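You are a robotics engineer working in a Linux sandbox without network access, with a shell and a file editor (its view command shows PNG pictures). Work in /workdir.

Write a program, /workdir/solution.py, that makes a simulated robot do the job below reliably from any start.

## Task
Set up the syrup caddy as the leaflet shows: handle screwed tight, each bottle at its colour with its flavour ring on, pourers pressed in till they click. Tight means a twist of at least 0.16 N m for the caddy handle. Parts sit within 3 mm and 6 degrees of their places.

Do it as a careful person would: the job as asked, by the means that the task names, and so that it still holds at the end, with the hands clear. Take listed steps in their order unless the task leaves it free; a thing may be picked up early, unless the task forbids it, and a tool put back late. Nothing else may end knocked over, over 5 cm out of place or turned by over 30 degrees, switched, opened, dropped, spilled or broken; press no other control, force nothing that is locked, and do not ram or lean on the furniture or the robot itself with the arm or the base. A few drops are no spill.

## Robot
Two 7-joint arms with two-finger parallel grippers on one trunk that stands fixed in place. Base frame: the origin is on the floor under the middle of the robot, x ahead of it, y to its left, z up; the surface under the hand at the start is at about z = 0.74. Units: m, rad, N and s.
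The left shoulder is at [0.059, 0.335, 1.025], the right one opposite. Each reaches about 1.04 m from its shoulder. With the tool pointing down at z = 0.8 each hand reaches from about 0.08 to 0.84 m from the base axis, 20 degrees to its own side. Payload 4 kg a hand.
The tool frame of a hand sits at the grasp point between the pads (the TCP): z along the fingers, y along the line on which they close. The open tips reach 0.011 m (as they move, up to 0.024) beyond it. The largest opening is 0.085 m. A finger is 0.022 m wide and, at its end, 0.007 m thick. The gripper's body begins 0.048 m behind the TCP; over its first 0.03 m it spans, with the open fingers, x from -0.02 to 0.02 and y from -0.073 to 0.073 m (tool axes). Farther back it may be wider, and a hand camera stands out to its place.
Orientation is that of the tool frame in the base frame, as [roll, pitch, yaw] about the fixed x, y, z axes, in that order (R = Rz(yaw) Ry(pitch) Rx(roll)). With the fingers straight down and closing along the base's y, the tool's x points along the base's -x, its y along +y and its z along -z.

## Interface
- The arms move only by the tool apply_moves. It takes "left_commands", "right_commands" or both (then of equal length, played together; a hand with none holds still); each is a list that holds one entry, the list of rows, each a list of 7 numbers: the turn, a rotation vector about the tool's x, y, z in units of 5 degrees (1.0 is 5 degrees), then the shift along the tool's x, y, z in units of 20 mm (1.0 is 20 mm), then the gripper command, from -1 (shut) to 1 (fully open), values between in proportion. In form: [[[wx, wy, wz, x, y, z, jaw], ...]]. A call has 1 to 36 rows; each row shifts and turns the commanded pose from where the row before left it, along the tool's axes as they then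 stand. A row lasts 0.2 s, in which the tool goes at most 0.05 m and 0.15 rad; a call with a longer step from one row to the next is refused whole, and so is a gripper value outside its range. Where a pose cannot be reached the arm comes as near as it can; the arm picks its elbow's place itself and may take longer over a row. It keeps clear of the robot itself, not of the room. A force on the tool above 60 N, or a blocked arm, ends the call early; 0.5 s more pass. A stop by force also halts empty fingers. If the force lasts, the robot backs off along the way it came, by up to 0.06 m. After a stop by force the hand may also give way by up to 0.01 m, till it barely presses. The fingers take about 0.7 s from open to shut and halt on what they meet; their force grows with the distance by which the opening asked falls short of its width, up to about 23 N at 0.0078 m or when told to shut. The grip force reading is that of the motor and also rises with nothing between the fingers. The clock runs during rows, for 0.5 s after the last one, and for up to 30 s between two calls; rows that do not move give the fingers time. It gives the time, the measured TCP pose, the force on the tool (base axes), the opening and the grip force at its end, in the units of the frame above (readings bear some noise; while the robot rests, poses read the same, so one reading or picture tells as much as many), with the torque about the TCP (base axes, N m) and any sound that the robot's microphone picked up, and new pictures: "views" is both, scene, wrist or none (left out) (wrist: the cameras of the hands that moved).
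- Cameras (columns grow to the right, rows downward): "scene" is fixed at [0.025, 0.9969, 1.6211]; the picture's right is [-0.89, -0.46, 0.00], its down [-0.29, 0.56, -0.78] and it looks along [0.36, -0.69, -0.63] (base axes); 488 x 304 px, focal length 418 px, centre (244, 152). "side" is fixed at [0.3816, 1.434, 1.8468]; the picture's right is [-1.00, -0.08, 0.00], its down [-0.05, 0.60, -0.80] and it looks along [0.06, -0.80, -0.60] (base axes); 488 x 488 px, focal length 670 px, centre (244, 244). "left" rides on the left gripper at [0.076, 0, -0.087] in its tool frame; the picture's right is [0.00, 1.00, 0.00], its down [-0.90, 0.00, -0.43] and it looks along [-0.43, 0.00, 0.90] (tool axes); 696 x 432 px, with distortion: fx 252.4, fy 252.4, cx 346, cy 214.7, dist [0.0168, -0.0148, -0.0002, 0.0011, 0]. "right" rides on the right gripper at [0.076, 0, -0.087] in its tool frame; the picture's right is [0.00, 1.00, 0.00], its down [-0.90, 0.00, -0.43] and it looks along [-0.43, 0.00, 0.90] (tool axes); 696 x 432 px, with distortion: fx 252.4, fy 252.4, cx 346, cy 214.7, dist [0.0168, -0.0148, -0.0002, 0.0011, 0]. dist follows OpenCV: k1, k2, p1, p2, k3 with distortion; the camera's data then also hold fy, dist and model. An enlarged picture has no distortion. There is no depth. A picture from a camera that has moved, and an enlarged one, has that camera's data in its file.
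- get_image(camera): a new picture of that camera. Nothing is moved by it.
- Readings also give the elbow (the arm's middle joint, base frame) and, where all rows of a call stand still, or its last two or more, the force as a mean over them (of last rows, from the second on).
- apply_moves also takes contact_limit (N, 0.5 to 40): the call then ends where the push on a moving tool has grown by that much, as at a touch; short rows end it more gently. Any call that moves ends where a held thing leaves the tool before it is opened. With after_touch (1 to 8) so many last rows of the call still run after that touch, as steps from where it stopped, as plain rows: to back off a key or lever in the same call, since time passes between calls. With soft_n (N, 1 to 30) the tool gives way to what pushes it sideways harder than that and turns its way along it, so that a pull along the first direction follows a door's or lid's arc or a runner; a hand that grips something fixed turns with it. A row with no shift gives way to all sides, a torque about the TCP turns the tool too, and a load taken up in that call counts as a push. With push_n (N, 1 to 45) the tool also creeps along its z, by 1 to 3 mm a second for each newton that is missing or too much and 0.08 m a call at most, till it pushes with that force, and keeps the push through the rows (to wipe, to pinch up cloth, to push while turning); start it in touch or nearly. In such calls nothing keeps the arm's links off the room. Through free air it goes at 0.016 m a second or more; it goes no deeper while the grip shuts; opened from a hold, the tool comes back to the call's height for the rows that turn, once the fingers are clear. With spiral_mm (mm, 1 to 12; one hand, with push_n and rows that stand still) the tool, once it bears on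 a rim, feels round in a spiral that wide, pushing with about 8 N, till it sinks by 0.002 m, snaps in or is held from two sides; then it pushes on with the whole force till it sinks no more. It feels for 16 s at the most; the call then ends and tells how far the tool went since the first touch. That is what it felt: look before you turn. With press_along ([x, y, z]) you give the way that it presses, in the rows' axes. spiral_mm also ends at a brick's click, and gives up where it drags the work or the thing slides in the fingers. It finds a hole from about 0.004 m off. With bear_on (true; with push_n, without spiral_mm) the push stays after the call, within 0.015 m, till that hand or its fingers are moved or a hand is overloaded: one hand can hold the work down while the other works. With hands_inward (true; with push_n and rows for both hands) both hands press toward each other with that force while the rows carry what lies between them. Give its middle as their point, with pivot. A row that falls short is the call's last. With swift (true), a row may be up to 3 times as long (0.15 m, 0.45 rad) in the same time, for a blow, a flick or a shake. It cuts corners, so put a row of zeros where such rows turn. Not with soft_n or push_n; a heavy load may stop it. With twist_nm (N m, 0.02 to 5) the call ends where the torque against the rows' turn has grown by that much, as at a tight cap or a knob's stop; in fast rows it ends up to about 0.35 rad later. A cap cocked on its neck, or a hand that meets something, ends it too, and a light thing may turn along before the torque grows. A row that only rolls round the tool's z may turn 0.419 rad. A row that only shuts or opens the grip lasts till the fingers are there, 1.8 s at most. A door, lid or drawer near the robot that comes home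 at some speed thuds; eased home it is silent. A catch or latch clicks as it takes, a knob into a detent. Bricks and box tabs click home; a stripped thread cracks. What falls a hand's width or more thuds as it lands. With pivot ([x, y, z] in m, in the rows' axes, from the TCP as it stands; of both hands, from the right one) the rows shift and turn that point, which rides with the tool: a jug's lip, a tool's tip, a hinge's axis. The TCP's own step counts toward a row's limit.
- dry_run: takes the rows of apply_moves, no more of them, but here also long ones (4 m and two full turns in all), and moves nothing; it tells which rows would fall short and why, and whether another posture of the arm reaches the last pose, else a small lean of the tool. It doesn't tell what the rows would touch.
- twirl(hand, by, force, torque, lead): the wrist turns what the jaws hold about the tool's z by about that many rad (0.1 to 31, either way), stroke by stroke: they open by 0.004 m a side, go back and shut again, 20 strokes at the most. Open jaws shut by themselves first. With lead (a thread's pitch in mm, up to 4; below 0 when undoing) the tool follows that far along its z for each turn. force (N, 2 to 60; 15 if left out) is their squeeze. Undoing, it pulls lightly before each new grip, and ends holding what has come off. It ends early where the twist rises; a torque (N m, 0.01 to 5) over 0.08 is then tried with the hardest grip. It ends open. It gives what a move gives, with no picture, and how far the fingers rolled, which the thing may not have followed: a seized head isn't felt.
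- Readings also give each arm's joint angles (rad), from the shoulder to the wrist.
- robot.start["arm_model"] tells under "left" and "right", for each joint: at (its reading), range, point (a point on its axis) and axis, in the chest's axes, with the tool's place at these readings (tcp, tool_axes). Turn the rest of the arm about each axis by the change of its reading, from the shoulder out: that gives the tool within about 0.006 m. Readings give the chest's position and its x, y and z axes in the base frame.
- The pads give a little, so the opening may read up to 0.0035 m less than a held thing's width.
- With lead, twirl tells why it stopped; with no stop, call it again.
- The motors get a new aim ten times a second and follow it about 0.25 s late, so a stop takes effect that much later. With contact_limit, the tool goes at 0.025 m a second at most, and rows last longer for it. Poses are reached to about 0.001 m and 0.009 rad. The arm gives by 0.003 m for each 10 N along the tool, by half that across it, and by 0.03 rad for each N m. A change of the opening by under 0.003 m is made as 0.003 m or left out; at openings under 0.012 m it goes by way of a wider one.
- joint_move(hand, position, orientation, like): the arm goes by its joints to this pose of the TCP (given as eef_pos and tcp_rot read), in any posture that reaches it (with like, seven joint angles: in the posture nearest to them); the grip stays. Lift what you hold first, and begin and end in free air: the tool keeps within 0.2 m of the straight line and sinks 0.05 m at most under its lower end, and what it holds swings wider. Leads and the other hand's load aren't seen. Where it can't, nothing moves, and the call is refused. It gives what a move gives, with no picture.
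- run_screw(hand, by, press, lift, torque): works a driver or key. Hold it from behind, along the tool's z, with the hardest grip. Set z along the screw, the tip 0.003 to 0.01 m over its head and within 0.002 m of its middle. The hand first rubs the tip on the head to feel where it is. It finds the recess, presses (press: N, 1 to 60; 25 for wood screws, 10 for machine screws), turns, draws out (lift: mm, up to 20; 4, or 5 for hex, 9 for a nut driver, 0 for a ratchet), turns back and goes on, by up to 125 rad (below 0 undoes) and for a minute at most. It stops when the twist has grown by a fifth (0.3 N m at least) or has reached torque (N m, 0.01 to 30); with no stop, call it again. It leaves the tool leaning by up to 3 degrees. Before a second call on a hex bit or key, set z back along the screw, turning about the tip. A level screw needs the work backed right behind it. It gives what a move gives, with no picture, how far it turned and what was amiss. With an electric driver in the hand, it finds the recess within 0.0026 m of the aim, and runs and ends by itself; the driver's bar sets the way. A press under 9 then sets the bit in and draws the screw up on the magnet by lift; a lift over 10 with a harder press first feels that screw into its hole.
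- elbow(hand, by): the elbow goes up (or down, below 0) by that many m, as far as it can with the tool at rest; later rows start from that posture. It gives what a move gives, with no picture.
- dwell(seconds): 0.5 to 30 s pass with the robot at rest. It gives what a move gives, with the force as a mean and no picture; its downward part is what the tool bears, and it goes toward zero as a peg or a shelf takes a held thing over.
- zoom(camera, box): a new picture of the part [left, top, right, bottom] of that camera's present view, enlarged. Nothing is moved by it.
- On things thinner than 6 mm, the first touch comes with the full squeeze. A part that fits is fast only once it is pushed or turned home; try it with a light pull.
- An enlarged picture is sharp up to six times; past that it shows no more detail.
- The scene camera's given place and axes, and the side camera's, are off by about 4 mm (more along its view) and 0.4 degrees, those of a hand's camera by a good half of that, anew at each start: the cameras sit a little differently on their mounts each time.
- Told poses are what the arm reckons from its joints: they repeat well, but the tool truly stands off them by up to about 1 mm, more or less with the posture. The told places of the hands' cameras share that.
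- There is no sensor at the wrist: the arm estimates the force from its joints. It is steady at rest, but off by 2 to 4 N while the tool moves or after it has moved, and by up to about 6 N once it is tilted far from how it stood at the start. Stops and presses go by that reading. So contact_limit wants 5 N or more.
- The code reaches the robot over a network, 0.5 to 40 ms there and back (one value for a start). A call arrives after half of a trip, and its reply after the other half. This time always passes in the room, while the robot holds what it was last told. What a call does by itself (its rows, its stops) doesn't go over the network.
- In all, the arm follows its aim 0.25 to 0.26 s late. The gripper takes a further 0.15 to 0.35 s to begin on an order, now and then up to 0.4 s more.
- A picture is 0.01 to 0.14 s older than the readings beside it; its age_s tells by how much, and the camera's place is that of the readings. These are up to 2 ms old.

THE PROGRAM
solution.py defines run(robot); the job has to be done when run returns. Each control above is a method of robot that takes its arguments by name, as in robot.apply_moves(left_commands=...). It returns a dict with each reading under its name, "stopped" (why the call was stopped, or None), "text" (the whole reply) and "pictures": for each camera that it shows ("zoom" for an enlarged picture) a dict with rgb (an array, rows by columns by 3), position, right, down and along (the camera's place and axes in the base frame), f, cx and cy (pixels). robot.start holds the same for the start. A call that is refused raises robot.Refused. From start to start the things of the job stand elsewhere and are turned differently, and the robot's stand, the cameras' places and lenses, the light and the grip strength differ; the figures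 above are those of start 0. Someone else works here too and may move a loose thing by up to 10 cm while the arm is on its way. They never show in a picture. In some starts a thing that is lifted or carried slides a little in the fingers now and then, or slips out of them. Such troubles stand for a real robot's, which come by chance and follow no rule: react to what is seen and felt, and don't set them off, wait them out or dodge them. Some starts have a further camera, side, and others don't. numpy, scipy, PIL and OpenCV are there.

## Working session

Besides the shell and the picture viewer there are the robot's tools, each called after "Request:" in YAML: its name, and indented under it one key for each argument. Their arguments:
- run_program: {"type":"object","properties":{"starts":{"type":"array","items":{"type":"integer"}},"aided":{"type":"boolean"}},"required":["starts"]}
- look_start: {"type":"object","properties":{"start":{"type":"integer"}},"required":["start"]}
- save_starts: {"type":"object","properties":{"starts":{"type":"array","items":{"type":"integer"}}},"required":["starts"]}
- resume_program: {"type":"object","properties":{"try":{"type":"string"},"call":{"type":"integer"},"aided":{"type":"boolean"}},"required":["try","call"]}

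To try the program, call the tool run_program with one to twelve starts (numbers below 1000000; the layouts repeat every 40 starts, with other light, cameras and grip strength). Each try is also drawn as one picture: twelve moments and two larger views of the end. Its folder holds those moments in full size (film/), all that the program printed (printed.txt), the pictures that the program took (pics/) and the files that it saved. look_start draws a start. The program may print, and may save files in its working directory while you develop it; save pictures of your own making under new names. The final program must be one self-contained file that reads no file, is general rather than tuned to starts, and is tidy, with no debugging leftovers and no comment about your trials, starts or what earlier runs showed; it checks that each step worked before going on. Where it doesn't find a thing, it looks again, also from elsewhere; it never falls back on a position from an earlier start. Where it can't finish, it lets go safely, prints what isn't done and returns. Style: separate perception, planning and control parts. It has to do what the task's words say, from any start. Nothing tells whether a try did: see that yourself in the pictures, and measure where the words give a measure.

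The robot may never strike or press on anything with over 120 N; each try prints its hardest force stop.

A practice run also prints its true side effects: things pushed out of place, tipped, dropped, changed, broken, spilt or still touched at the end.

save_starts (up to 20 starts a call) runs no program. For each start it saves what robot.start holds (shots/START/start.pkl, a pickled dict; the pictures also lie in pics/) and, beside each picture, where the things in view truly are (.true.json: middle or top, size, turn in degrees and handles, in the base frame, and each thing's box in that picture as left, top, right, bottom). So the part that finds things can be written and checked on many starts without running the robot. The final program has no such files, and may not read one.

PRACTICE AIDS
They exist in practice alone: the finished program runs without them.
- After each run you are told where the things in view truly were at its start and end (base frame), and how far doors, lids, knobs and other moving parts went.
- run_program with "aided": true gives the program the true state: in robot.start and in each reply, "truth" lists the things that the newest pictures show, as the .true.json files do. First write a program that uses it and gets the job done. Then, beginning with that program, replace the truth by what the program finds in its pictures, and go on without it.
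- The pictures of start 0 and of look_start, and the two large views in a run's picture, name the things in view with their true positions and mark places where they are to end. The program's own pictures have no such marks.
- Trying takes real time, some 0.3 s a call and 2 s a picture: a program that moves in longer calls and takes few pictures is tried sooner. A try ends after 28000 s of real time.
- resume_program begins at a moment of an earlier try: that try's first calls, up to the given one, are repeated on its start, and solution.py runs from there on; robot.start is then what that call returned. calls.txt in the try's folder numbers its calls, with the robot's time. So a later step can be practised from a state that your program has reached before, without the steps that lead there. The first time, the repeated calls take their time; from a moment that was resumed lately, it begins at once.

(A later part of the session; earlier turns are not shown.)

```bash
cd /workdir && sed -n 2050,2433p solution.py
```

```text
        return hand

    def pick(self, name, visit):
        """Take hold of a part and lift it; the shutting fingers have centred it between them."""
        hand = self.take_hold(name, visit)
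        thing = self.scene.things.pop(name)
        in_hand = inverse(hand.pose) @ thing.pose
        held_at = place(in_hand, visit.grip.height * Z) * (1, 0, 1)
        axes = swing_to(in_hand[:3, 2], unit(in_hand[:3, 2] * (1, 0, 1))) @ in_hand[:3, :3]
        hand.load = Load(name, thing.model, visit.grip, frame(held_at - visit.grip.height * axes[:, 2], axes))
        hand.slide(shifted(hand.pose, visit.rise * Z), 0.01)
        self._sight_load(hand)
        return hand

    def release(self, hand, grip, rise):
        hand.set_opening(grip.width + JAW_PLAY)
        hand.slide(shifted(hand.pose, rise * Z), 0.01)

    def let_go(self, hand, rise):
        """Leave the held part where it is and rise from it."""
        load, hand.load = hand.load, None
        self.scene.things[load.name] = Thing(load.model, hand.pose @ load.in_hand)
        self.release(hand, load.grip, rise)

    def _sight_load(self, hand):
        """Measure how the part lies in the fingers."""
        self.check_hold(hand)
        load = hand.load
        view = hand.close_view(place(hand.pose @ load.in_hand, load.model.hull), 0.012)
        self.check_hold(hand)
        if load.model is POURER and 0.002 < COLLAR - hand.width < COLLAR_GIVE:
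            view = view.widened(hand.pose, COLLAR, hand.width)
        in_hand, match = fit_held(load.model, load.in_hand, hand.pose, view, self.scene.around())
        if match > GLIMPSED:
            load.in_hand = in_hand

    def _sight_past_load(self, hand, name):
        """A thing as it shows past the laden fingers, how much of its outline they leave free, and the eye."""
        thing, load = self.scene.things[name], hand.load
        view = hand.close_view(place(thing.pose, thing.model.skin), 0.004)
        around = Solid.union([self.scene.around(name), load.model.solid.at(hand.pose @ load.in_hand)])
        return followed(thing, [view], around), Probes(thing.model, thing.pose, view, around).weight.sum(), view.eye

    def _sight_caddy(self, hand, socket):
        """Measure where the caddy stands from where the laden hand is; false if it does not show there.

        Where it is hidden, the part on it next to the socket tells its place across the line of sight.
        """
        caddy, shown, _ = self._sight_past_load(hand, "caddy")
        if shown < ENOUGH_OUTLINE:
            name = self.scene.rider_near(socket.pose[:3, 3])
            if not name:
                return False
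            rider, _, eye = self._sight_past_load(hand, name)
            across = unit(np.cross(Z, rider.middle - eye))
            shift = across * (across @ (rider.middle - self.scene.things[name].middle))
            caddy = Thing(CADDY, shifted(self.scene.things["caddy"].pose, shift), rider.match)
        if caddy.match > SEEN:
            self.scene.update("caddy", caddy)
        return caddy.match > SEEN

    def _lower(self, hand, seated):
        """Go down till the part bears on something, and tell how far it then is above its seat."""
        for _ in range(3):
            start = hand.pose[2, 3]
            hand.push(shifted(hand.pose, (seated[2, 3] - OVERRUN - start) * Z), 0.002, TOUCH)
            if hand.pose[2, 3] - seated[2, 3] < 0.004 or start - hand.pose[2, 3] < 0.001:
                break
        self.check_hold(hand)
        return hand.pose[2, 3] - seated[2, 3]

    def _insert(self, hand, socket):
        """Line the part up over its socket and lower it onto the seat, feeling for the hole if need be.

        A pourer is then pressed, and is only seated if it clicks.
        """
        seated, clicks = seating_pose(hand.pose, hand.load.in_hand, socket), hand.clicks
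        hand.slide(shifted(seated, (socket.depth + 0.006) * Z), 0.005, TOUCH, tolerance=0.0007)
        left, entered = self._lower(hand, seated), 0.6 * socket.depth + 0.4 * socket.thread
        if left > entered > 0:
            hand.feel_for_hole(9)
            left = self._lower(hand, seated)
        bears = 0.003 - OVERRUN < left < entered
        if bears and socket.keyed:
            self.press(hand)
        return hand.clicks > clicks if socket.keyed else bears or not socket.depth

    def _seat(self, hand, visit, find_socket, wary):
        """Close in on a socket and seat the part; false where what is seen calls for a new plan."""
        for tries in range(4):
            self._sight_load(hand)
            if find_socket().depth and not hand.load.grip.fits(hand.width):
                raise Trouble(f"the {hand.load.name} has slid in the fingers")
            if find_socket().depth and not self._sight_caddy(hand, find_socket()) and wary:
                self.mover.withdraw(hand)
                self.scout.look_at_caddy()
                return False
            seated = seating_pose(visit.pose, hand.load.in_hand, find_socket())
            if np.greater(gap(seated, visit.pose), (0.015, rad(15))).any():
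                return False
            if not tries:
                hand.slide(shifted(seated, visit.rise * Z), 0.01, TOUCH + 2)
            elif self._insert(hand, find_socket()):
                return True
            else:
                hand.slide(shifted(hand.pose, (seated[2, 3] + visit.rise - hand.pose[2, 3]) * Z), 0.01)
        raise Trouble(f"the {hand.load.name} would not go in")

    def put(self, hand, find_socket):
        """Carry the held part to a socket and seat it there; the fingers stay shut."""
        for plans in range(5):
            visit = self.planner.placing(hand.side, hand.load, find_socket(), hand.joints)
            if not visit:
                break
            self.mover.go(hand, visit.outer, visit.joints)
            if self._seat(hand, visit, find_socket, wary=plans < 2):
                return visit
        raise Trouble(f"no way was found to put the {hand.load.name} in its place")

    def press(self, hand):
        hand.push(shifted(hand.pose, -0.025 * Z), 0.0007, PRESS)

    def back_off(self, hand):
        """Open fingers that carry nothing, and rise a little, feeling the way."""
        if not hand.load and not hand.opening:
            hand.set_opening(min(hand.width + JAW_PLAY, FULL_OPENING))
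        self.mover.rise(hand)
        if hand.load:
            self.check_hold(hand)

    def set_down(self, hand):
        """Leave a held part safely on the bare table."""
        if not hand.load:
            return
        name = hand.load.name
        for lying in (True, False) if hand.load.model.kind in ("handle", "pourer") else (False, True):
            for socket in self.planner.free_spots(name, hand.pose[:3, 3], lying):
                if hand.load and self.planner.placing(hand.side, hand.load, socket, hand.joints):
                    with contextlib.suppress(Trouble):
                        self.let_go(hand, self.put(hand, lambda: socket).rise + 0.02)
        if hand.load:
            self._set_down_anyhow(hand)

    def _set_down_anyhow(self, hand):
        """Lower a part over a bare spot with the fingers pointing down, however it hangs in them."""
        load = hand.load
        with contextlib.suppress(Trouble):
            self.mover.park(hand)
            for socket in self.planner.free_spots(load.name, hand.pose[:3, 3], True)[:1]:
                way = place(socket.pose, load.model.middle) - place(hand.pose @ load.in_hand, load.model.middle)
                hand.slide(shifted(hand.pose, way * (1, 1, 0)), limit=TOUCH + 2)
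        hand.push(shifted(hand.pose, (TABLE_Z - hand.pose[2, 3]) * Z), 0.01, TOUCH)
        self.let_go(hand, 0.05)


# ======================================================================================
# The job
# ======================================================================================

TRIES = 6
OFF_SEAT, ON_SEAT, SPOUT_TOLERANCE = 0.007, 0.002, rad(2.5)
RUN_DOWN_TORQUE, TIGHT_TORQUE = 0.12, 0.32


def seat_error(thing, socket):
    """How far a part is beside its seat and above it, or endless values if it leans."""
    offset = thing.pose[:3, 3] - socket.pose[:3, 3]
    above = abs(offset[2] - np.clip(offset[2], 0.0, socket.thread))
    return (np.linalg.norm(offset[:2]), above) if tilt_of(thing.pose) < rad(8) else (np.inf, np.inf)


def spout_error(thing, socket):
    """The angle by which a part has to be turned on its seat."""
    return socket.keyed * wrapped(heading_of(socket.pose[:3, 0]) - heading_of(thing.pose[:3, 0]))


def on_seat(thing, socket, proud=0.0):
    """The pose of a part on its socket, turned as it is, and standing proud by so much."""
    return spun(shifted(socket.pose, proud * Z), -spout_error(thing, socket))


class Job:
    """The leaflet's steps in their order, each checked and tried again where it failed."""

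    def __init__(self, robot):
        readings, start = dict(robot.start), robot.start
        chest = frame(start["chest position"], np.array(start["chest axes"]).T)
        self.hands = {side: Hand(robot, readings, side) for side in SIDES}
        self.scene = Scene()
        self.planner = Planner({side: Arm(start["arm_model"][side], chest) for side in SIDES}, self.scene)
        self.mover = Mover(self.hands, self.planner)
        self.scout = Scout(self.hands, self.scene, self.planner, self.mover)
        self.handler = Handler(self.hands, self.scene, self.planner, self.mover, self.scout)
        self.start_pictures = start["pictures"]
        self.fast, self.pourers, self.done = set(), {}, set()

    def open_steps(self):
        """The steps that are not done yet; the inner cups come before the outer ones."""
        order = [self.scene.flavours[cup] for cup in (1, 2, 0, 3)]
        steps = [("handle", None), *itertools.product(("bottle", "ring", "pourer"), order)]
        return [step for step in steps if step not in self.done]

    def do(self):
        for hand in self.hands.values():
            hand.calibrate()
        self.scout.take_stock([hand.view_of(self.start_pictures[side]) for side, hand in self.hands.items()])
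        for name in [name for name in PARTS if name in self.scene.things and self.scene.against_caddy(name)]:
            self._persist(self._move_off, name)
        self._work_through()
        for _ in range(2):
            self._review()
            if not self.open_steps():
                break
            self._work_through()

    def _work_through(self):
        for kind, flavour in self.open_steps():
            before = {"ring": "bottle", "pourer": "ring"}.get(kind)
            if (not before or (before, flavour) in self.done) and self._persist(self._advance, kind, flavour):
                self.done.add((kind, flavour))

    def _review(self):
        """Look over the whole caddy; steps whose parts do not show in their places are opened again."""
        views = self.scout.look_at_caddy()
        for kind, flavour in list(self.done):
            name, socket = self._name(kind, flavour), self.scene.socket(kind, flavour)
            found = followed(self.scene.things[name], views, self.scene.around(name))
            if (found.match < GLIMPSED or max(seat_error(found, socket)) > OFF_SEAT
                    or abs(spout_error(found, socket)) > SPOUT_TOLERANCE):
                self.done.remove((kind, flavour))

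    def _persist(self, attempt, *arguments):
        """Repeat an attempt till it finds nothing more to do, or has failed too often; true in the first case."""
        failures, finished = 0, False
        for _ in range(2 * TRIES):
            try:
                finished = attempt(*arguments)
            except Trouble as trouble:
                print(f"Setback: {trouble}")
                failures += TRIES if isinstance(trouble, Missing) else 1
                self.planner.variety = 0.4 * failures
                self.make_safe()
            if finished or failures >= TRIES:
                break
        self.planner.variety = 0.0
        return finished

    def _move_off(self, name):
        """Move a part away from the caddy while no bottle bars the way to it; true once it lies clear."""
        self.scout.locate(name)
        if self.scene.against_caddy(name):
            self._bring(name, None)
            return False
        return True

    def _name(self, kind, flavour):
        """The part for a step; the pourers are all alike, and the standing, near ones go first."""
        if kind != "pourer":
            return f"{flavour} {kind}" if flavour else kind
        if flavour not in self.pourers:
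            free = [name for name in PARTS if PARTS[name] is POURER and name not in self.pourers.values()]
            self.pourers[flavour] = min(free, key=lambda name: (
                (tilt_of(self.scene.things[name].pose) > rad(20), self.scene.things[name].pose[0, 3])
                if name in self.scene.things else (2, 0.0)))
        return self.pourers[flavour]

    def _advance(self, kind, flavour):
        """Look at a part and do the next thing that it needs; true once it needs nothing."""
        name, find_socket = self._name(kind, flavour), functools.partial(self.scene.socket, kind, flavour)
        if name in self.fast and name in self.scene.things:
            self.scene.things[name].pose = on_seat(self.scene.things[name], find_socket())
        thing = self.scout.locate(name, mounted=name in self.fast)
        pose, (beside, above) = thing.pose, seat_error(thing, find_socket())
        if above < OFF_SEAT < beside < 0.11:
            self.scout.look_at_caddy()
            thing.pose = pose
        if max(seat_error(thing, find_socket())) < OFF_SEAT:
            proud = (name not in self.fast) * (pose[2, 3] - find_socket().pose[2, 3])
            thing.pose = on_seat(thing, find_socket(), proud)
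        elif name in self.fast:
            raise Trouble(f"the {name} is fast but not in its place")
        action = self._need(name, find_socket())
        if action:
            hand = action(name, find_socket)
            return not self._need(name, find_socket()) and self._shows_seated(hand, name, find_socket())
        return True

    def _need(self, name, socket):
        """What is to be done next with a part, as far as it is known, or None."""
        thing = self.scene.things[name]
        if name not in self.fast:
            if max(seat_error(thing, socket)) > OFF_SEAT:
                return self._bring
            return {"handle": self._screw_tight, "pourer": self._finish_pourer}.get(thing.model.kind)
        return self._finish_pourer if abs(spout_error(thing, socket)) > SPOUT_TOLERANCE else None

    def _shows_seated(self, hand, name, socket):
        """Whether one picture shows a part right on its seat; it takes two to tell a spout's turn."""
        self.scene.things[name].pose = socket.pose
        found = not socket.keyed and self.handler.glance(hand, name)
        return bool(found) and found.match > SEEN and max(seat_error(found, socket)) < ON_SEAT

    def _bring(self, name, find_socket):
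        """Take a part to its socket, if it has one and can go there, or else to a free spot for a better grasp."""
        thing = self.scene.things[name]
        plan = find_socket and self.planner.transfer(name, [find_socket()])
        for lying in (True,) if thing.model.kind in ("handle", "pourer") else (False, True):
            plan = plan or self.planner.transfer(name, self.planner.free_spots(name, thing.middle, lying))
        if not plan:
            self.handler.shove(name)
            raise Trouble(f"no grasp was found for the {name} where it lay")
        visit, socket = plan
        hand = self.handler.pick(name, visit)
        with self._listening(hand, name):
            visit = self.handler.put(hand, find_socket if socket.depth else lambda: socket)
            self.handler.let_go(hand, visit.rise)
        return hand

    @contextlib.contextmanager
    def _listening(self, hand, name):
        """A pourer that is heard to click while the hand works on it is fast."""
        clicks = hand.clicks
        try:
            yield
        finally:
            if hand.clicks > clicks and PARTS[name] is POURER:
                self.fast.add(name)

    def _take_from_above(self, name, angle):
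        plan = self.planner.twisting(name, angle)
        if not plan:
            raise Trouble(f"the {name} cannot be reached from above")
        return self.handler.take_hold(name, plan[0]), *plan

    def _screw_tight(self, name, _):
        """Run the handle down till it has stopped twice, then twist it till the torque is felt."""
        hand, visit, _ = self._take_from_above(name, 0.0)
        runs = (hand.run_down(RUN_DOWN_TORQUE)["stopped"] for _ in range(6))
        if len(list(itertools.islice(filter(None, runs), 2))) == 2:
            hand.set_opening(0.0)
            if any([hand.twist(TIGHT_TORQUE) for _ in range(2)]):
                self.fast.add(name)
        self.handler.release(hand, visit.grip, 0.04)
        return hand

    def _finish_pourer(self, name, find_socket):
        """Turn the spout toward the labels, and press the pourer in if it has not clicked."""
        hand, visit, angle = self._take_from_above(name, spout_error(self.scene.things[name], find_socket()))
        thing = self.scene.things[name]
        axis = frame(thing.pose[:3, 3])
        with self._listening(hand, name):
            for part in np.diff(np.linspace(0, angle, 2 + int(abs(angle) / 0.5))):
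                motion = spun(axis, part) @ inverse(axis)
                hand.slide(motion @ hand.pose)
                thing.pose = motion @ thing.pose
            if name not in self.fast:
                self.handler.press(hand)
            self.handler.release(hand, visit.grip, visit.rise)
        return hand

    def make_safe(self):
        """Back off, put down what is held, and bring the open hands into free air."""
        for hand in self.hands.values():
            for measure in (self.handler.back_off, self.handler.set_down, self.mover.withdraw):
                with contextlib.suppress(Trouble):
                    measure(hand)

    def finish(self):
        self.make_safe()
        for hand in self.hands.values():
            with contextlib.suppress(Trouble):
                self.mover.park(hand)
        undone = [f"{flavour or 'caddy'} {kind}" for kind, flavour in self.open_steps()]
        print("Not done: " + ", ".join(undone) if undone else "The caddy is set up.")


def run(robot):
    job = Job(robot)
    try:
        job.do()
    except Trouble as trouble:
        print(trouble)
    finally:
        job.finish()
```

Request:
run_program:
  starts: [300,301,302,303,304,305,306,307,308,309,310,311]
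  aided: false

```text
start 300: the program ran to its end; ended at 1349 s after 533 calls; force stops 0; side effects: none; picture: runs/039_start300/film.png
truly, at the start (base frame, m): grape syrup bottle middle [0.751, 0.249, 0.809], turned -19.0 degrees; grape flavour ring middle [0.609, -0.274, 0.758], turned -102.0 degrees; mint syrup bottle middle [0.548, 0.368, 0.798], turned -72.0 degrees; mint flavour ring middle [0.597, -0.408, 0.756], turned -138.0 degrees; lemon syrup bottle middle [0.733, 0.334, 0.809], turned -96.0 degrees; lemon flavour ring middle [0.65, -0.211, 0.758], turned -137.0 degrees; cherry syrup bottle middle [0.492, 0.219, 0.762], turned 81.0 degrees; cherry flavour ring middle [0.555, -0.327, 0.758], turned 73.0 degrees; caddy handle middle [0.668, 0.275, 0.831], turned -96.0 degrees; pourer middle [0.742, -0.138, 0.776], turned -76.0 degrees; pourer middle [0.745, -0.307, 0.787], turned -176.0 degrees; pourer middle [0.824, -0.302, 0.776], turned 81.0 degrees; pourer middle [0.809, -0.366, 0.776], turned -18.0 degrees; bottle board middle [0.668, 0.275, 0.752], turned -96.0 degrees; pourer board middle [0.647, -0.307, 0.754], turned -106.0 degrees; syrup caddy middle [0.63, 0.0, 0.762], turned -90.0 degrees
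truly, at the end (base frame, m): grape syrup bottle middle [0.637, 0.097, 0.818], turned -21.0 degrees; grape flavour ring middle [0.637, 0.097, 0.85], turned -106.0 degrees; mint syrup bottle middle [0.637, 0.041, 0.818], turned -88.0 degrees; mint flavour ring middle [0.637, 0.041, 0.85], turned -94.0 degrees; lemon syrup bottle middle [0.637, -0.04, 0.818], turned -96.0 degrees; lemon flavour ring middle [0.637, -0.04, 0.85], turned -103.0 degrees; cherry syrup bottle middle [0.637, -0.095, 0.818], turned -33.0 degrees; cherry flavour ring middle [0.637, -0.095, 0.85], turned 62.0 degrees; caddy handle middle [0.637, 0.0, 0.84], turned -135.0 degrees; pourer middle [0.637, 0.041, 0.895], turned -88.0 degrees; pourer middle [0.637, -0.04, 0.895], turned -90.0 degrees; pourer middle [0.637, -0.095, 0.895], turned -90.0 degrees; pourer middle [0.637, 0.097, 0.895], turned -89.0 degrees; cocktail napkin middle [0.455, 0.648, 0.755], its own corners [[0.432, 0.67, 0.744], [0.421, 0.77, 0.741], [0.444, 0.586, 0.773], [0.537, 0.602, 0.74]], 32% lying open; pourer board middle [0.647, -0.307, 0.754], turned -106.0 degrees; bottle board middle [0.668, 0.275, 0.752], turned -96.0 degrees
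Setback: the mint bottle slipped out of the fingers
Setback: the mint bottle slipped out of the fingers
The caddy is set up.

start 301: the program ran to its end; ended at 1186 s after 504 calls; force stops 0; side effects: none; picture: runs/039_start301/film.png
truly, at the start (base frame, m): grape syrup bottle middle [0.611, 0.26, 0.809], turned 75.0 degrees; grape flavour ring middle [0.503, -0.191, 0.758], turned -90.0 degrees; mint syrup bottle middle [0.44, 0.374, 0.798], turned -43.0 degrees; mint flavour ring middle [0.574, -0.37, 0.747], turned 66.0 degrees; lemon syrup bottle middle [0.633, 0.384, 0.809], turned -90.0 degrees; lemon flavour ring middle [0.57, -0.119, 0.758], turned -34.0 degrees; cherry syrup bottle middle [0.416, 0.217, 0.798], turned 168.0 degrees; cherry flavour ring middle [0.481, -0.248, 0.758], turned -99.0 degrees; caddy handle middle [0.575, 0.318, 0.831], turned -90.0 degrees; pourer middle [0.668, -0.05, 0.755], turned 179.0 degrees; pourer middle [0.719, -0.208, 0.776], turned -136.0 degrees; pourer middle [0.638, -0.278, 0.787], turned 166.0 degrees; pourer middle [0.635, -0.357, 0.776], turned -15.0 degrees; syrup caddy middle [0.53, 0.05, 0.762], turned -90.0 degrees; bottle board middle [0.575, 0.318, 0.752], turned -90.0 degrees; syrup caddy leaflet middle [0.818, 0.07, 0.873], turned -91.0 degrees
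truly, at the end (base frame, m): grape syrup bottle middle [0.537, 0.146, 0.818], turned 54.0 degrees; grape flavour ring middle [0.537, 0.146, 0.85], turned -63.0 degrees; mint syrup bottle middle [0.537, 0.091, 0.818], turned -61.0 degrees; mint flavour ring middle [0.537, 0.091, 0.85], turned 111.0 degrees; lemon syrup bottle middle [0.537, 0.011, 0.818], turned -126.0 degrees; lemon flavour ring middle [0.537, 0.011, 0.85], turned -13.0 degrees; cherry syrup bottle middle [0.537, -0.046, 0.818], turned -53.0 degrees; cherry flavour ring middle [0.537, -0.046, 0.85], turned 14.0 degrees; caddy handle middle [0.537, 0.051, 0.84], turned -98.0 degrees; pourer middle [0.537, -0.046, 0.895], turned -91.0 degrees; pourer middle [0.537, 0.146, 0.895], turned -91.0 degrees; pourer middle [0.537, 0.011, 0.895], turned -90.0 degrees; pourer middle [0.537, 0.091, 0.895], turned -89.0 degrees; bottle board middle [0.575, 0.318, 0.752], turned -90.0 degrees; pourer board middle [0.575, -0.218, 0.754], turned -90.0 degrees; cocktail napkin middle [0.355, 0.698, 0.755], its own corners [[0.332, 0.72, 0.744], [0.321, 0.82, 0.741], [0.344, 0.636, 0.773], [0.437, 0.652, 0.74]], 32% lying open
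The caddy is set up.

start 302: the program ran to its end; ended at 1179 s after 469 calls; force stops 0; side effects: none; picture: runs/039_start302/film.png
truly, at the start (base frame, m): grape syrup bottle middle [0.729, 0.332, 0.809], turned 10.0 degrees; grape flavour ring middle [0.587, -0.053, 0.758], turned -16.0 degrees; mint syrup bottle middle [0.537, 0.503, 0.798], turned -179.0 degrees; mint flavour ring middle [0.637, -0.288, 0.747], turned -134.0 degrees; lemon syrup bottle middle [0.74, 0.5, 0.809], turned -84.0 degrees; lemon flavour ring middle [0.648, -0.038, 0.758], turned -96.0 degrees; cherry syrup bottle middle [0.54, 0.359, 0.798], turned 23.0 degrees; cherry flavour ring middle [0.587, -0.14, 0.758], turned -96.0 degrees; caddy handle middle [0.688, 0.428, 0.831], turned -84.0 degrees; pourer middle [0.705, -0.027, 0.787], turned -162.0 degrees; pourer middle [0.719, -0.1, 0.788], turned -96.0 degrees; pourer middle [0.791, -0.195, 0.752], turned -54.0 degrees; pourer middle [0.808, -0.2, 0.776], turned -179.0 degrees; bottle board middle [0.688, 0.428, 0.752], turned -84.0 degrees; syrup caddy middle [0.63, 0.15, 0.762], turned -90.0 degrees; pourer board middle [0.662, -0.121, 0.754], turned -96.0 degrees
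truly, at the end (base frame, m): grape syrup bottle middle [0.638, 0.247, 0.818], turned -2.0 degrees; grape flavour ring middle [0.637, 0.247, 0.85], turned 47.0 degrees; mint syrup bottle middle [0.637, 0.19, 0.818], turned -52.0 degrees; mint flavour ring middle [0.637, 0.19, 0.85], turned -138.0 degrees; lemon syrup bottle middle [0.638, 0.11, 0.818], turned -93.0 degrees; lemon flavour ring middle [0.638, 0.11, 0.85], turned -67.0 degrees; cherry syrup bottle middle [0.637, 0.054, 0.818], turned -49.0 degrees; cherry flavour ring middle [0.637, 0.054, 0.85], turned -70.0 degrees; caddy handle middle [0.637, 0.15, 0.84], turned -84.0 degrees; pourer middle [0.637, 0.19, 0.895], turned -90.0 degrees; pourer middle [0.638, 0.11, 0.895], turned -90.0 degrees; pourer middle [0.637, 0.054, 0.895], turned -91.0 degrees; pourer middle [0.638, 0.247, 0.895], turned -91.0 degrees; bottle board middle [0.688, 0.428, 0.752], turned -84.0 degrees
The caddy is set up.

start 303: the program ran to its end; ended at 1181 s after 499 calls; force stops 0; side effects: none; picture: runs/039_start303/film.png
truly, at the start (base frame, m): grape syrup bottle middle [0.641, 0.268, 0.809], turned 19.0 degrees; grape flavour ring middle [0.426, -0.124, 0.747], turned 121.0 degrees; mint syrup bottle middle [0.524, 0.553, 0.762], turned -3.0 degrees; mint flavour ring middle [0.536, -0.327, 0.747], turned 115.0 degrees; lemon syrup bottle middle [0.639, 0.439, 0.809], turned -93.0 degrees; lemon flavour ring middle [0.566, -0.08, 0.758], turned -93.0 degrees; cherry syrup bottle middle [0.39, 0.31, 0.762], turned 86.0 degrees; cherry flavour ring middle [0.51, -0.185, 0.758], turned -93.0 degrees; caddy handle middle [0.578, 0.376, 0.831], turned -93.0 degrees; pourer middle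 [0.624, -0.073, 0.787], turned 111.0 degrees; pourer middle [0.64, -0.138, 0.788], turned -93.0 degrees; pourer middle [0.675, -0.188, 0.787], turned -87.0 degrees; pourer middle [0.623, -0.279, 0.776], turned 50.0 degrees; pourer board middle [0.583, -0.162, 0.754], turned -93.0 degrees; syrup caddy middle [0.53, 0.1, 0.762], turned -90.0 degrees; bottle board middle [0.578, 0.376, 0.752], turned -93.0 degrees
truly, at the end (base frame, m): grape syrup bottle middle [0.537, 0.196, 0.818], turned 5.0 degrees; grape flavour ring middle [0.537, 0.196, 0.85], turned -178.0 degrees; mint syrup bottle middle [0.537, 0.14, 0.818], turned 150.0 degrees; mint flavour ring middle [0.537, 0.14, 0.85], turned 105.0 degrees; lemon syrup bottle middle [0.537, 0.06, 0.818], turned -133.0 degrees; lemon flavour ring middle [0.537, 0.06, 0.85], turned -133.0 degrees; cherry syrup bottle middle [0.537, 0.004, 0.818], turned 66.0 degrees; cherry flavour ring middle [0.536, 0.004, 0.85], turned -104.0 degrees; caddy handle middle [0.537, 0.1, 0.84], turned -99.0 degrees; pourer middle [0.537, 0.06, 0.895], turned -89.0 degrees; pourer middle [0.537, 0.196, 0.895], turned -89.0 degrees; pourer middle [0.537, 0.004, 0.895], turned -89.0 degrees; pourer middle [0.537, 0.14, 0.895], turned -91.0 degrees; bottle board middle [0.578, 0.376, 0.752], turned -93.0 degrees; pourer board middle [0.583, -0.162, 0.754], turned -93.0 degrees; syrup caddy middle [0.53, 0.1, 0.762], turned -90.0 degrees
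Setback: the mint ring is no longer where it was
The caddy is set up.

start 304: the program ran to its end; ended at 1843 s after 726 calls; force stops 0; side effects: none; picture: runs/039_start304/film.png
truly, at the start (base frame, m): grape syrup bottle middle [0.77, 0.131, 0.798], turned 178.0 degrees; grape flavour ring middle [0.595, -0.232, 0.758], turned -86.0 degrees; mint syrup bottle middle [0.607, 0.482, 0.762], turned 175.0 degrees; mint flavour ring middle [0.665, -0.438, 0.747], turned -163.0 degrees; lemon syrup bottle middle [0.718, 0.368, 0.809], turned -93.0 degrees; lemon flavour ring middle [0.655, -0.21, 0.758], turned -56.0 degrees; cherry syrup bottle middle [0.465, 0.241, 0.762], turned 86.0 degrees; cherry flavour ring middle [0.609, -0.314, 0.758], turned 111.0 degrees; caddy handle middle [0.656, 0.305, 0.831], turned -93.0 degrees; pourer middle [0.748, -0.163, 0.787], turned 112.0 degrees; pourer middle [0.831, -0.266, 0.776], turned 92.0 degrees; pourer middle [0.693, -0.411, 0.751], turned 158.0 degrees; pourer middle [0.782, -0.41, 0.776], turned -142.0 degrees; syrup caddy middle [0.63, 0.0, 0.762], turned -90.0 degrees; pourer board middle [0.668, -0.254, 0.754], turned -86.0 degrees; bottle board middle [0.656, 0.305, 0.752], turned -93.0 degrees
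truly, at the end (base frame, m): grape syrup bottle middle [0.637, 0.098, 0.818], turned -82.0 degrees; grape flavour ring middle [0.637, 0.098, 0.85], turned 30.0 degrees; mint syrup bottle middle [0.638, 0.041, 0.818], turned 86.0 degrees; mint flavour ring middle [0.637, 0.041, 0.85], turned 82.0 degrees; lemon syrup bottle middle [0.638, -0.04, 0.818], turned -98.0 degrees; lemon flavour ring middle [0.637, -0.039, 0.85], turned -60.0 degrees; cherry syrup bottle middle [0.638, -0.096, 0.818], turned -6.0 degrees; cherry flavour ring middle [0.638, -0.096, 0.85], turned -42.0 degrees; caddy handle middle [0.638, 0.001, 0.84], turned 33.0 degrees; pourer middle [0.638, 0.041, 0.895], turned -90.0 degrees; pourer middle [0.637, 0.098, 0.895], turned -89.0 degrees; pourer middle [0.638, -0.096, 0.895], turned -90.0 degrees; pourer middle [0.638, -0.04, 0.895], turned -90.0 degrees; cocktail napkin middle [0.455, 0.648, 0.755], its own corners [[0.432, 0.67, 0.744], [0.421, 0.77, 0.741], [0.444, 0.586, 0.773], [0.537, 0.602, 0.74]], 32% lying open; bottle board middle [0.656, 0.305, 0.752], turned -93.0 degrees; pourer board middle [0.668, -0.254, 0.754], turned -86.0 degrees
Setback: the handle slipped out of the fingers
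Setback: the mint bottle slipped out of the fingers
Setback: the cherry bottle slipped out of the fingers
Setback: the lemon ring is no longer where it was
The caddy is set up.

start 305: the program ran to its end; ended at 1089 s after 450 calls; force stops 0; side effects: none; picture: runs/039_start305/film.png
truly, at the start (base frame, m): grape syrup bottle middle [0.652, 0.293, 0.809], turned -160.0 degrees; grape flavour ring middle [0.491, -0.117, 0.758], turned -23.0 degrees; mint syrup bottle middle [0.522, 0.528, 0.798], turned 30.0 degrees; mint flavour ring middle [0.532, -0.31, 0.747], turned -74.0 degrees; lemon syrup bottle middle [0.617, 0.435, 0.809], turned -91.0 degrees; lemon flavour ring middle [0.579, -0.087, 0.758], turned 89.0 degrees; cherry syrup bottle middle [0.427, 0.331, 0.798], turned 145.0 degrees; cherry flavour ring middle [0.503, -0.195, 0.758], turned -90.0 degrees; caddy handle middle [0.558, 0.371, 0.831], turned -91.0 degrees; pourer middle [0.651, -0.043, 0.776], turned -42.0 degrees; pourer middle [0.63, -0.141, 0.788], turned -90.0 degrees; pourer middle [0.656, -0.202, 0.787], turned -168.0 degrees; pourer middle [0.701, -0.254, 0.776], turned -114.0 degrees; syrup caddy middle [0.53, 0.1, 0.762], turned -90.0 degrees; bottle board middle [0.558, 0.371, 0.752], turned -91.0 degrees; pourer board middle [0.575, -0.168, 0.754], turned -90.0 degrees
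truly, at the end (base frame, m): grape syrup bottle middle [0.537, 0.197, 0.818], turned 148.0 degrees; grape flavour ring middle [0.537, 0.197, 0.85], turned -2.0 degrees; mint syrup bottle middle [0.536, 0.14, 0.818], turned -42.0 degrees; mint flavour ring middle [0.536, 0.14, 0.85], turned -43.0 degrees; lemon syrup bottle middle [0.536, 0.061, 0.818], turned -145.0 degrees; lemon flavour ring middle [0.536, 0.061, 0.85], turned 58.0 degrees; cherry syrup bottle middle [0.536, 0.004, 0.818], turned 91.0 degrees; cherry flavour ring middle [0.537, 0.005, 0.85], turned -101.0 degrees; caddy handle middle [0.537, 0.101, 0.84], turned -122.0 degrees; pourer middle [0.536, 0.061, 0.895], turned -90.0 degrees; pourer middle [0.536, 0.14, 0.895], turned -90.0 degrees; pourer middle [0.537, 0.197, 0.895], turned -90.0 degrees; pourer middle [0.536, 0.004, 0.895], turned -92.0 degrees; bottle board middle [0.558, 0.371, 0.752], turned -91.0 degrees; pourer board middle [0.575, -0.168, 0.754], turned -90.0 degrees; syrup caddy middle [0.53, 0.101, 0.762], turned -90.0 degrees
The caddy is set up.

start 306: the program ran to its end; ended at 1056 s after 434 calls; force stops 0; side effects: none; picture: runs/039_start306/film.png
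truly, at the start (base frame, m): grape syrup bottle middle [0.702, 0.23, 0.809], turned -169.0 degrees; grape flavour ring middle [0.48, -0.156, 0.747], turned -141.0 degrees; mint syrup bottle middle [0.488, 0.402, 0.798], turned 12.0 degrees; mint flavour ring middle [0.624, -0.303, 0.758], turned -77.0 degrees; lemon syrup bottle middle [0.683, 0.384, 0.809], turned -90.0 degrees; lemon flavour ring middle [0.603, -0.137, 0.758], turned -90.0 degrees; cherry syrup bottle middle [0.496, 0.225, 0.798], turned 27.0 degrees; cherry flavour ring middle [0.58, -0.217, 0.758], turned 135.0 degrees; caddy handle middle [0.625, 0.318, 0.831], turned -90.0 degrees; pourer middle [0.658, -0.089, 0.776], turned -31.0 degrees; pourer middle [0.68, -0.191, 0.788], turned -90.0 degrees; pourer middle [0.68, -0.245, 0.788], turned -90.0 degrees; pourer middle [0.694, -0.339, 0.776], turned -120.0 degrees; syrup caddy middle [0.58, 0.05, 0.762], turned -90.0 degrees; bottle board middle [0.625, 0.318, 0.752], turned -90.0 degrees; pourer board middle [0.625, -0.218, 0.754], turned -90.0 degrees
truly, at the end (base frame, m): grape syrup bottle middle [0.588, 0.147, 0.818], turned 171.0 degrees; grape flavour ring middle [0.588, 0.147, 0.85], turned -84.0 degrees; mint syrup bottle middle [0.587, 0.091, 0.818], turned -15.0 degrees; mint flavour ring middle [0.587, 0.091, 0.85], turned -19.0 degrees; lemon syrup bottle middle [0.587, 0.01, 0.818], turned -147.0 degrees; lemon flavour ring middle [0.587, 0.01, 0.85], turned -64.0 degrees; cherry syrup bottle middle [0.587, -0.046, 0.818], turned 56.0 degrees; cherry flavour ring middle [0.587, -0.046, 0.85], turned 132.0 degrees; caddy handle middle [0.588, 0.051, 0.84], turned -118.0 degrees; pourer middle [0.587, 0.091, 0.895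], turned -91.0 degrees; pourer middle [0.588, 0.147, 0.895], turned -89.0 degrees; pourer middle [0.587, 0.01, 0.895], turned -90.0 degrees; pourer middle [0.587, -0.046, 0.895], turned -90.0 degrees; bottle board middle [0.625, 0.318, 0.752], turned -90.0 degrees; pourer board middle [0.625, -0.218, 0.754], turned -90.0 degrees; cocktail napkin middle [0.405, 0.698, 0.755], its own corners [[0.382, 0.72, 0.744], [0.371, 0.82, 0.741], [0.394, 0.636, 0.773], [0.487, 0.652, 0.74]], 32% lying open
The caddy is set up.

start 307: the program ran to its end; ended at 1215 s after 483 calls; force stops 0; side effects: none; picture: runs/039_start307/film.png
truly, at the start (base frame, m): grape syrup bottle middle [0.652, 0.353, 0.809], turned 67.0 degrees; grape flavour ring middle [0.503, -0.141, 0.758], turned -90.0 degrees; mint syrup bottle middle [0.452, 0.433, 0.798], turned -153.0 degrees; mint flavour ring middle [0.607, -0.328, 0.747], turned 149.0 degrees; lemon syrup bottle middle [0.636, 0.448, 0.809], turned -91.0 degrees; lemon flavour ring middle [0.551, -0.068, 0.758], turned -78.0 degrees; cherry syrup bottle middle [0.428, 0.282, 0.798], turned 37.0 degrees; cherry flavour ring middle [0.481, -0.215, 0.758], turned 56.0 degrees; caddy handle middle [0.577, 0.383, 0.831], turned -91.0 degrees; pourer middle [0.648, -0.053, 0.776], turned -173.0 degrees; pourer middle [0.729, -0.162, 0.776], turned -127.0 degrees; pourer middle [0.719, -0.22, 0.776], turned 142.0 degrees; pourer middle [0.702, -0.275, 0.776], turned 1.0 degrees; pourer board middle [0.575, -0.168, 0.754], turned -90.0 degrees; syrup caddy middle [0.53, 0.1, 0.762], turned -90.0 degrees; bottle board middle [0.577, 0.383, 0.752], turned -91.0 degrees
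truly, at the end (base frame, m): grape syrup bottle middle [0.537, 0.197, 0.818], turned 33.0 degrees; grape flavour ring middle [0.537, 0.196, 0.85], turned -35.0 degrees; mint syrup bottle middle [0.537, 0.141, 0.818], turned -108.0 degrees; mint flavour ring middle [0.537, 0.14, 0.85], turned -173.0 degrees; lemon syrup bottle middle [0.537, 0.06, 0.818], turned -97.0 degrees; lemon flavour ring middle [0.537, 0.06, 0.85], turned -52.0 degrees; cherry syrup bottle middle [0.537, 0.005, 0.818], turned -29.0 degrees; cherry flavour ring middle [0.537, 0.004, 0.85], turned 36.0 degrees; caddy handle middle [0.537, 0.1, 0.84], turned -150.0 degrees; pourer middle [0.537, 0.141, 0.895], turned -90.0 degrees; pourer middle [0.537, 0.005, 0.895], turned -92.0 degrees; pourer middle [0.537, 0.197, 0.895], turned -90.0 degrees; pourer middle [0.537, 0.06, 0.895], turned -90.0 degrees; bottle board middle [0.577, 0.383, 0.752], turned -91.0 degrees; pourer board middle [0.575, -0.168, 0.754], turned -90.0 degrees; syrup caddy middle [0.53, 0.1, 0.762], turned -90.0 degrees
Setback: the arm did not arrive: stopped (right hand): the held thing left the tool; the commanded pose is now the measured one
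The caddy is set up.

start 308: the program ran to its end; ended at 1386 s after 577 calls; force stops 0; side effects: none; picture: runs/039_start308/film.png
truly, at the start (base frame, m): grape syrup bottle middle [0.722, 0.273, 0.809], turned 144.0 degrees; grape flavour ring middle [0.539, -0.149, 0.747], turned -59.0 degrees; mint syrup bottle middle [0.61, 0.523, 0.798], turned 103.0 degrees; mint flavour ring middle [0.638, -0.307, 0.747], turned 90.0 degrees; lemon syrup bottle middle [0.733, 0.434, 0.809], turned -90.0 degrees; lemon flavour ring middle [0.663, -0.069, 0.758], turned -67.0 degrees; cherry syrup bottle middle [0.515, 0.349, 0.798], turned 157.0 degrees; cherry flavour ring middle [0.603, -0.195, 0.758], turned -90.0 degrees; caddy handle middle [0.675, 0.368, 0.831], turned -90.0 degrees; pourer middle [0.819, -0.075, 0.755], turned 89.0 degrees; pourer middle [0.73, -0.141, 0.788], turned -90.0 degrees; pourer middle [0.835, -0.162, 0.755], turned 101.0 degrees; pourer middle [0.765, -0.255, 0.787], turned -49.0 degrees; syrup caddy middle [0.63, 0.1, 0.762], turned -90.0 degrees; pourer board middle [0.675, -0.168, 0.754], turned -90.0 degrees; bottle board middle [0.675, 0.368, 0.752], turned -90.0 degrees
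truly, at the end (base frame, m): grape syrup bottle middle [0.637, 0.196, 0.818], turned 74.0 degrees; grape flavour ring middle [0.637, 0.196, 0.85], turned -123.0 degrees; mint syrup bottle middle [0.637, 0.141, 0.818], turned -154.0 degrees; mint flavour ring middle [0.637, 0.141, 0.85], turned 78.0 degrees; lemon syrup bottle middle [0.637, 0.06, 0.818], turned 134.0 degrees; lemon flavour ring middle [0.637, 0.06, 0.85], turned -131.0 degrees; cherry syrup bottle middle [0.637, 0.004, 0.818], turned 41.0 degrees; cherry flavour ring middle [0.637, 0.004, 0.85], turned 108.0 degrees; caddy handle middle [0.637, 0.1, 0.84], turned -91.0 degrees; pourer middle [0.637, 0.196, 0.895], turned -90.0 degrees; pourer middle [0.637, 0.141, 0.895], turned -87.0 degrees; pourer middle [0.637, 0.004, 0.895], turned -89.0 degrees; pourer middle [0.637, 0.06, 0.895], turned -89.0 degrees; bottle board middle [0.675, 0.368, 0.752], turned -90.0 degrees
The caddy is set up.

start 309: the program ran to its end; ended at 1311 s after 565 calls; force stops 0; side effects: none; picture: runs/039_start309/film.png
truly, at the start (base frame, m): grape syrup bottle middle [0.625, 0.187, 0.762], turned 1.0 degrees; grape flavour ring middle [0.526, -0.148, 0.758], turned 142.0 degrees; mint syrup bottle middle [0.388, 0.405, 0.762], turned -86.0 degrees; mint flavour ring middle [0.563, -0.245, 0.758], turned -87.0 degrees; lemon syrup bottle middle [0.626, 0.447, 0.809], turned -87.0 degrees; lemon flavour ring middle [0.554, -0.083, 0.758], turned -87.0 degrees; cherry syrup bottle middle [0.409, 0.275, 0.762], turned 94.0 degrees; cherry flavour ring middle [0.478, -0.227, 0.756], turned 30.0 degrees; caddy handle middle [0.571, 0.378, 0.831], turned -87.0 degrees; pourer middle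 [0.688, -0.071, 0.776], turned -18.0 degrees; pourer middle [0.634, -0.133, 0.788], turned -87.0 degrees; pourer middle [0.734, -0.184, 0.751], turned -29.0 degrees; pourer middle [0.605, -0.328, 0.776], turned 22.0 degrees; pourer board middle [0.581, -0.163, 0.754], turned -87.0 degrees; syrup caddy middle [0.53, 0.1, 0.762], turned -90.0 degrees; bottle board middle [0.571, 0.378, 0.752], turned -87.0 degrees
truly, at the end (base frame, m): grape syrup bottle middle [0.536, 0.197, 0.818], turned 103.0 degrees; grape flavour ring middle [0.536, 0.197, 0.85], turned 167.0 degrees; mint syrup bottle middle [0.536, 0.14, 0.818], turned -107.0 degrees; mint flavour ring middle [0.536, 0.14, 0.85], turned -107.0 degrees; lemon syrup bottle middle [0.537, 0.061, 0.818], turned -76.0 degrees; lemon flavour ring middle [0.537, 0.061, 0.85], turned -53.0 degrees; cherry syrup bottle middle [0.537, 0.005, 0.818], turned 47.0 degrees; cherry flavour ring middle [0.537, 0.005, 0.85], turned -29.0 degrees; caddy handle middle [0.537, 0.1, 0.84], turned -132.0 degrees; pourer middle [0.536, 0.197, 0.895], turned -89.0 degrees; pourer middle [0.537, 0.061, 0.895], turned -90.0 degrees; pourer middle [0.537, 0.005, 0.895], turned -92.0 degrees; pourer middle [0.536, 0.14, 0.895], turned -90.0 degrees; bottle board middle [0.571, 0.378, 0.752], turned -87.0 degrees; pourer board middle [0.58, -0.163, 0.754], turned -87.0 degrees; syrup caddy middle [0.53, 0.1, 0.762], turned -90.0 degrees
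The caddy is set up.

start 310: the program ran to its end; ended at 1169 s after 519 calls; force stops 0; side effects: none; picture: runs/039_start310/film.png
truly, at the start (base frame, m): grape syrup bottle middle [0.687, 0.14, 0.798], turned -176.0 degrees; grape flavour ring middle [0.526, -0.202, 0.758], turned 93.0 degrees; mint syrup bottle middle [0.577, 0.4, 0.809], turned 118.0 degrees; mint flavour ring middle [0.593, -0.347, 0.747], turned -87.0 degrees; lemon syrup bottle middle [0.665, 0.391, 0.809], turned -97.0 degrees; lemon flavour ring middle [0.603, -0.137, 0.758], turned -90.0 degrees; cherry syrup bottle middle [0.41, 0.263, 0.762], turned -99.0 degrees; cherry flavour ring middle [0.539, -0.272, 0.758], turned -29.0 degrees; caddy handle middle [0.6, 0.332, 0.831], turned -97.0 degrees; pourer middle [0.641, -0.053, 0.75], turned -10.0 degrees; pourer middle [0.68, -0.191, 0.788], turned -90.0 degrees; pourer middle [0.762, -0.255, 0.776], turned -168.0 degrees; pourer middle [0.645, -0.349, 0.776], turned -179.0 degrees; pourer board middle [0.625, -0.218, 0.754], turned -90.0 degrees; syrup caddy middle [0.58, 0.05, 0.762], turned -90.0 degrees; bottle board middle [0.6, 0.332, 0.752], turned -97.0 degrees
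truly, at the end (base frame, m): grape syrup bottle middle [0.589, 0.147, 0.818], turned 164.0 degrees; grape flavour ring middle [0.589, 0.147, 0.85], turned 84.0 degrees; mint syrup bottle middle [0.589, 0.091, 0.818], turned -129.0 degrees; mint flavour ring middle [0.588, 0.091, 0.85], turned -73.0 degrees; lemon syrup bottle middle [0.588, 0.01, 0.818], turned -131.0 degrees; lemon flavour ring middle [0.588, 0.01, 0.85], turned -60.0 degrees; cherry syrup bottle middle [0.588, -0.045, 0.818], turned 153.0 degrees; cherry flavour ring middle [0.588, -0.045, 0.85], turned -72.0 degrees; caddy handle middle [0.589, 0.051, 0.84], turned -98.0 degrees; pourer middle [0.588, -0.045, 0.895], turned -90.0 degrees; pourer middle [0.588, 0.01, 0.895], turned -89.0 degrees; pourer middle [0.589, 0.147, 0.895], turned -88.0 degrees; pourer middle [0.589, 0.091, 0.895], turned -89.0 degrees; bottle board middle [0.6, 0.332, 0.752], turned -97.0 degrees; pourer board middle [0.625, -0.218, 0.754], turned -90.0 degrees; cocktail napkin middle [0.405, 0.698, 0.755], its own corners [[0.382, 0.72, 0.744], [0.371, 0.82, 0.741], [0.394, 0.636, 0.773], [0.487, 0.652, 0.74]], 32% lying open
The caddy is set up.

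start 311: the program ran to its end; ended at 1145 s after 466 calls; force stops 0; side effects: none; picture: runs/039_start311/film.png
truly, at the start (base frame, m): grape syrup bottle middle [0.652, 0.241, 0.798], turned -77.0 degrees; grape flavour ring middle [0.451, -0.142, 0.747], turned -163.0 degrees; mint syrup bottle middle [0.466, 0.442, 0.809], turned 156.0 degrees; mint flavour ring middle [0.53, -0.334, 0.747], turned 29.0 degrees; lemon syrup bottle middle [0.603, 0.434, 0.809], turned -83.0 degrees; lemon flavour ring middle [0.529, -0.081, 0.758], turned -15.0 degrees; cherry syrup bottle middle [0.471, 0.294, 0.809], turned -72.0 degrees; cherry flavour ring middle [0.44, -0.216, 0.747], turned -172.0 degrees; caddy handle middle [0.554, 0.361, 0.831], turned -83.0 degrees; pourer middle [0.607, -0.109, 0.787], turned -159.0 degrees; pourer middle [0.685, -0.148, 0.776], turned -92.0 degrees; pourer middle [0.744, -0.239, 0.75], turned -98.0 degrees; pourer middle [0.624, -0.296, 0.776], turned -165.0 degrees; pourer board middle [0.575, -0.168, 0.754], turned -90.0 degrees; syrup caddy middle [0.53, 0.1, 0.762], turned -90.0 degrees; bottle board middle [0.554, 0.361, 0.752], turned -83.0 degrees
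truly, at the end (base frame, m): grape syrup bottle middle [0.537, 0.197, 0.818], turned -101.0 degrees; grape flavour ring middle [0.537, 0.196, 0.85], turned -96.0 degrees; mint syrup bottle middle [0.536, 0.14, 0.818], turned -108.0 degrees; mint flavour ring middle [0.536, 0.14, 0.85], turned 49.0 degrees; lemon syrup bottle middle [0.537, 0.061, 0.818], turned -131.0 degrees; lemon flavour ring middle [0.537, 0.06, 0.85], turned -15.0 degrees; cherry syrup bottle middle [0.536, 0.004, 0.818], turned -89.0 degrees; cherry flavour ring middle [0.536, 0.004, 0.85], turned -141.0 degrees; caddy handle middle [0.537, 0.1, 0.84], turned -133.0 degrees; pourer middle [0.536, 0.14, 0.895], turned -89.0 degrees; pourer middle [0.537, 0.197, 0.895], turned -90.0 degrees; pourer middle [0.536, 0.004, 0.895], turned -89.0 degrees; pourer middle [0.537, 0.061, 0.895], turned -91.0 degrees; bottle board middle [0.554, 0.361, 0.752], turned -83.0 degrees; pourer board middle [0.575, -0.168, 0.754], turned -90.0 degrees; syrup caddy middle [0.53, 0.1, 0.762], turned -90.0 degrees
The caddy is set up.
```

```bash
cd /workdir && ls runs/039_start300 runs/039_start300/film && cat runs/039_start304/printed.txt && grep -c . runs/039_start304/calls.txt && grep -n -i "twist\|twirl" runs/039_start304/calls.txt | cut -c1-300 | head -20
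```

```text
runs/039_start300:
calls.txt
film
film.png
pics
printed.txt
solution.py

runs/039_start300/film:
00_0s.png
01_29s.png
02_111s.png
03_154s.png
04_211s.png
05_382s.png
06_482s.png
07_605s.png
08_754s.png
09_881s.png
10_1095s.png
11_1349s.png
Setback: the handle slipped out of the fingers
Setback: the mint bottle slipped out of the fingers
Setback: the cherry bottle slipped out of the fingers
Setback: the lemon ring is no longer where it was
The caddy is set up.
725
157:157 502.3 s twirl
158:158 570.4 s twirl
159:159 582.3 s twirl
```

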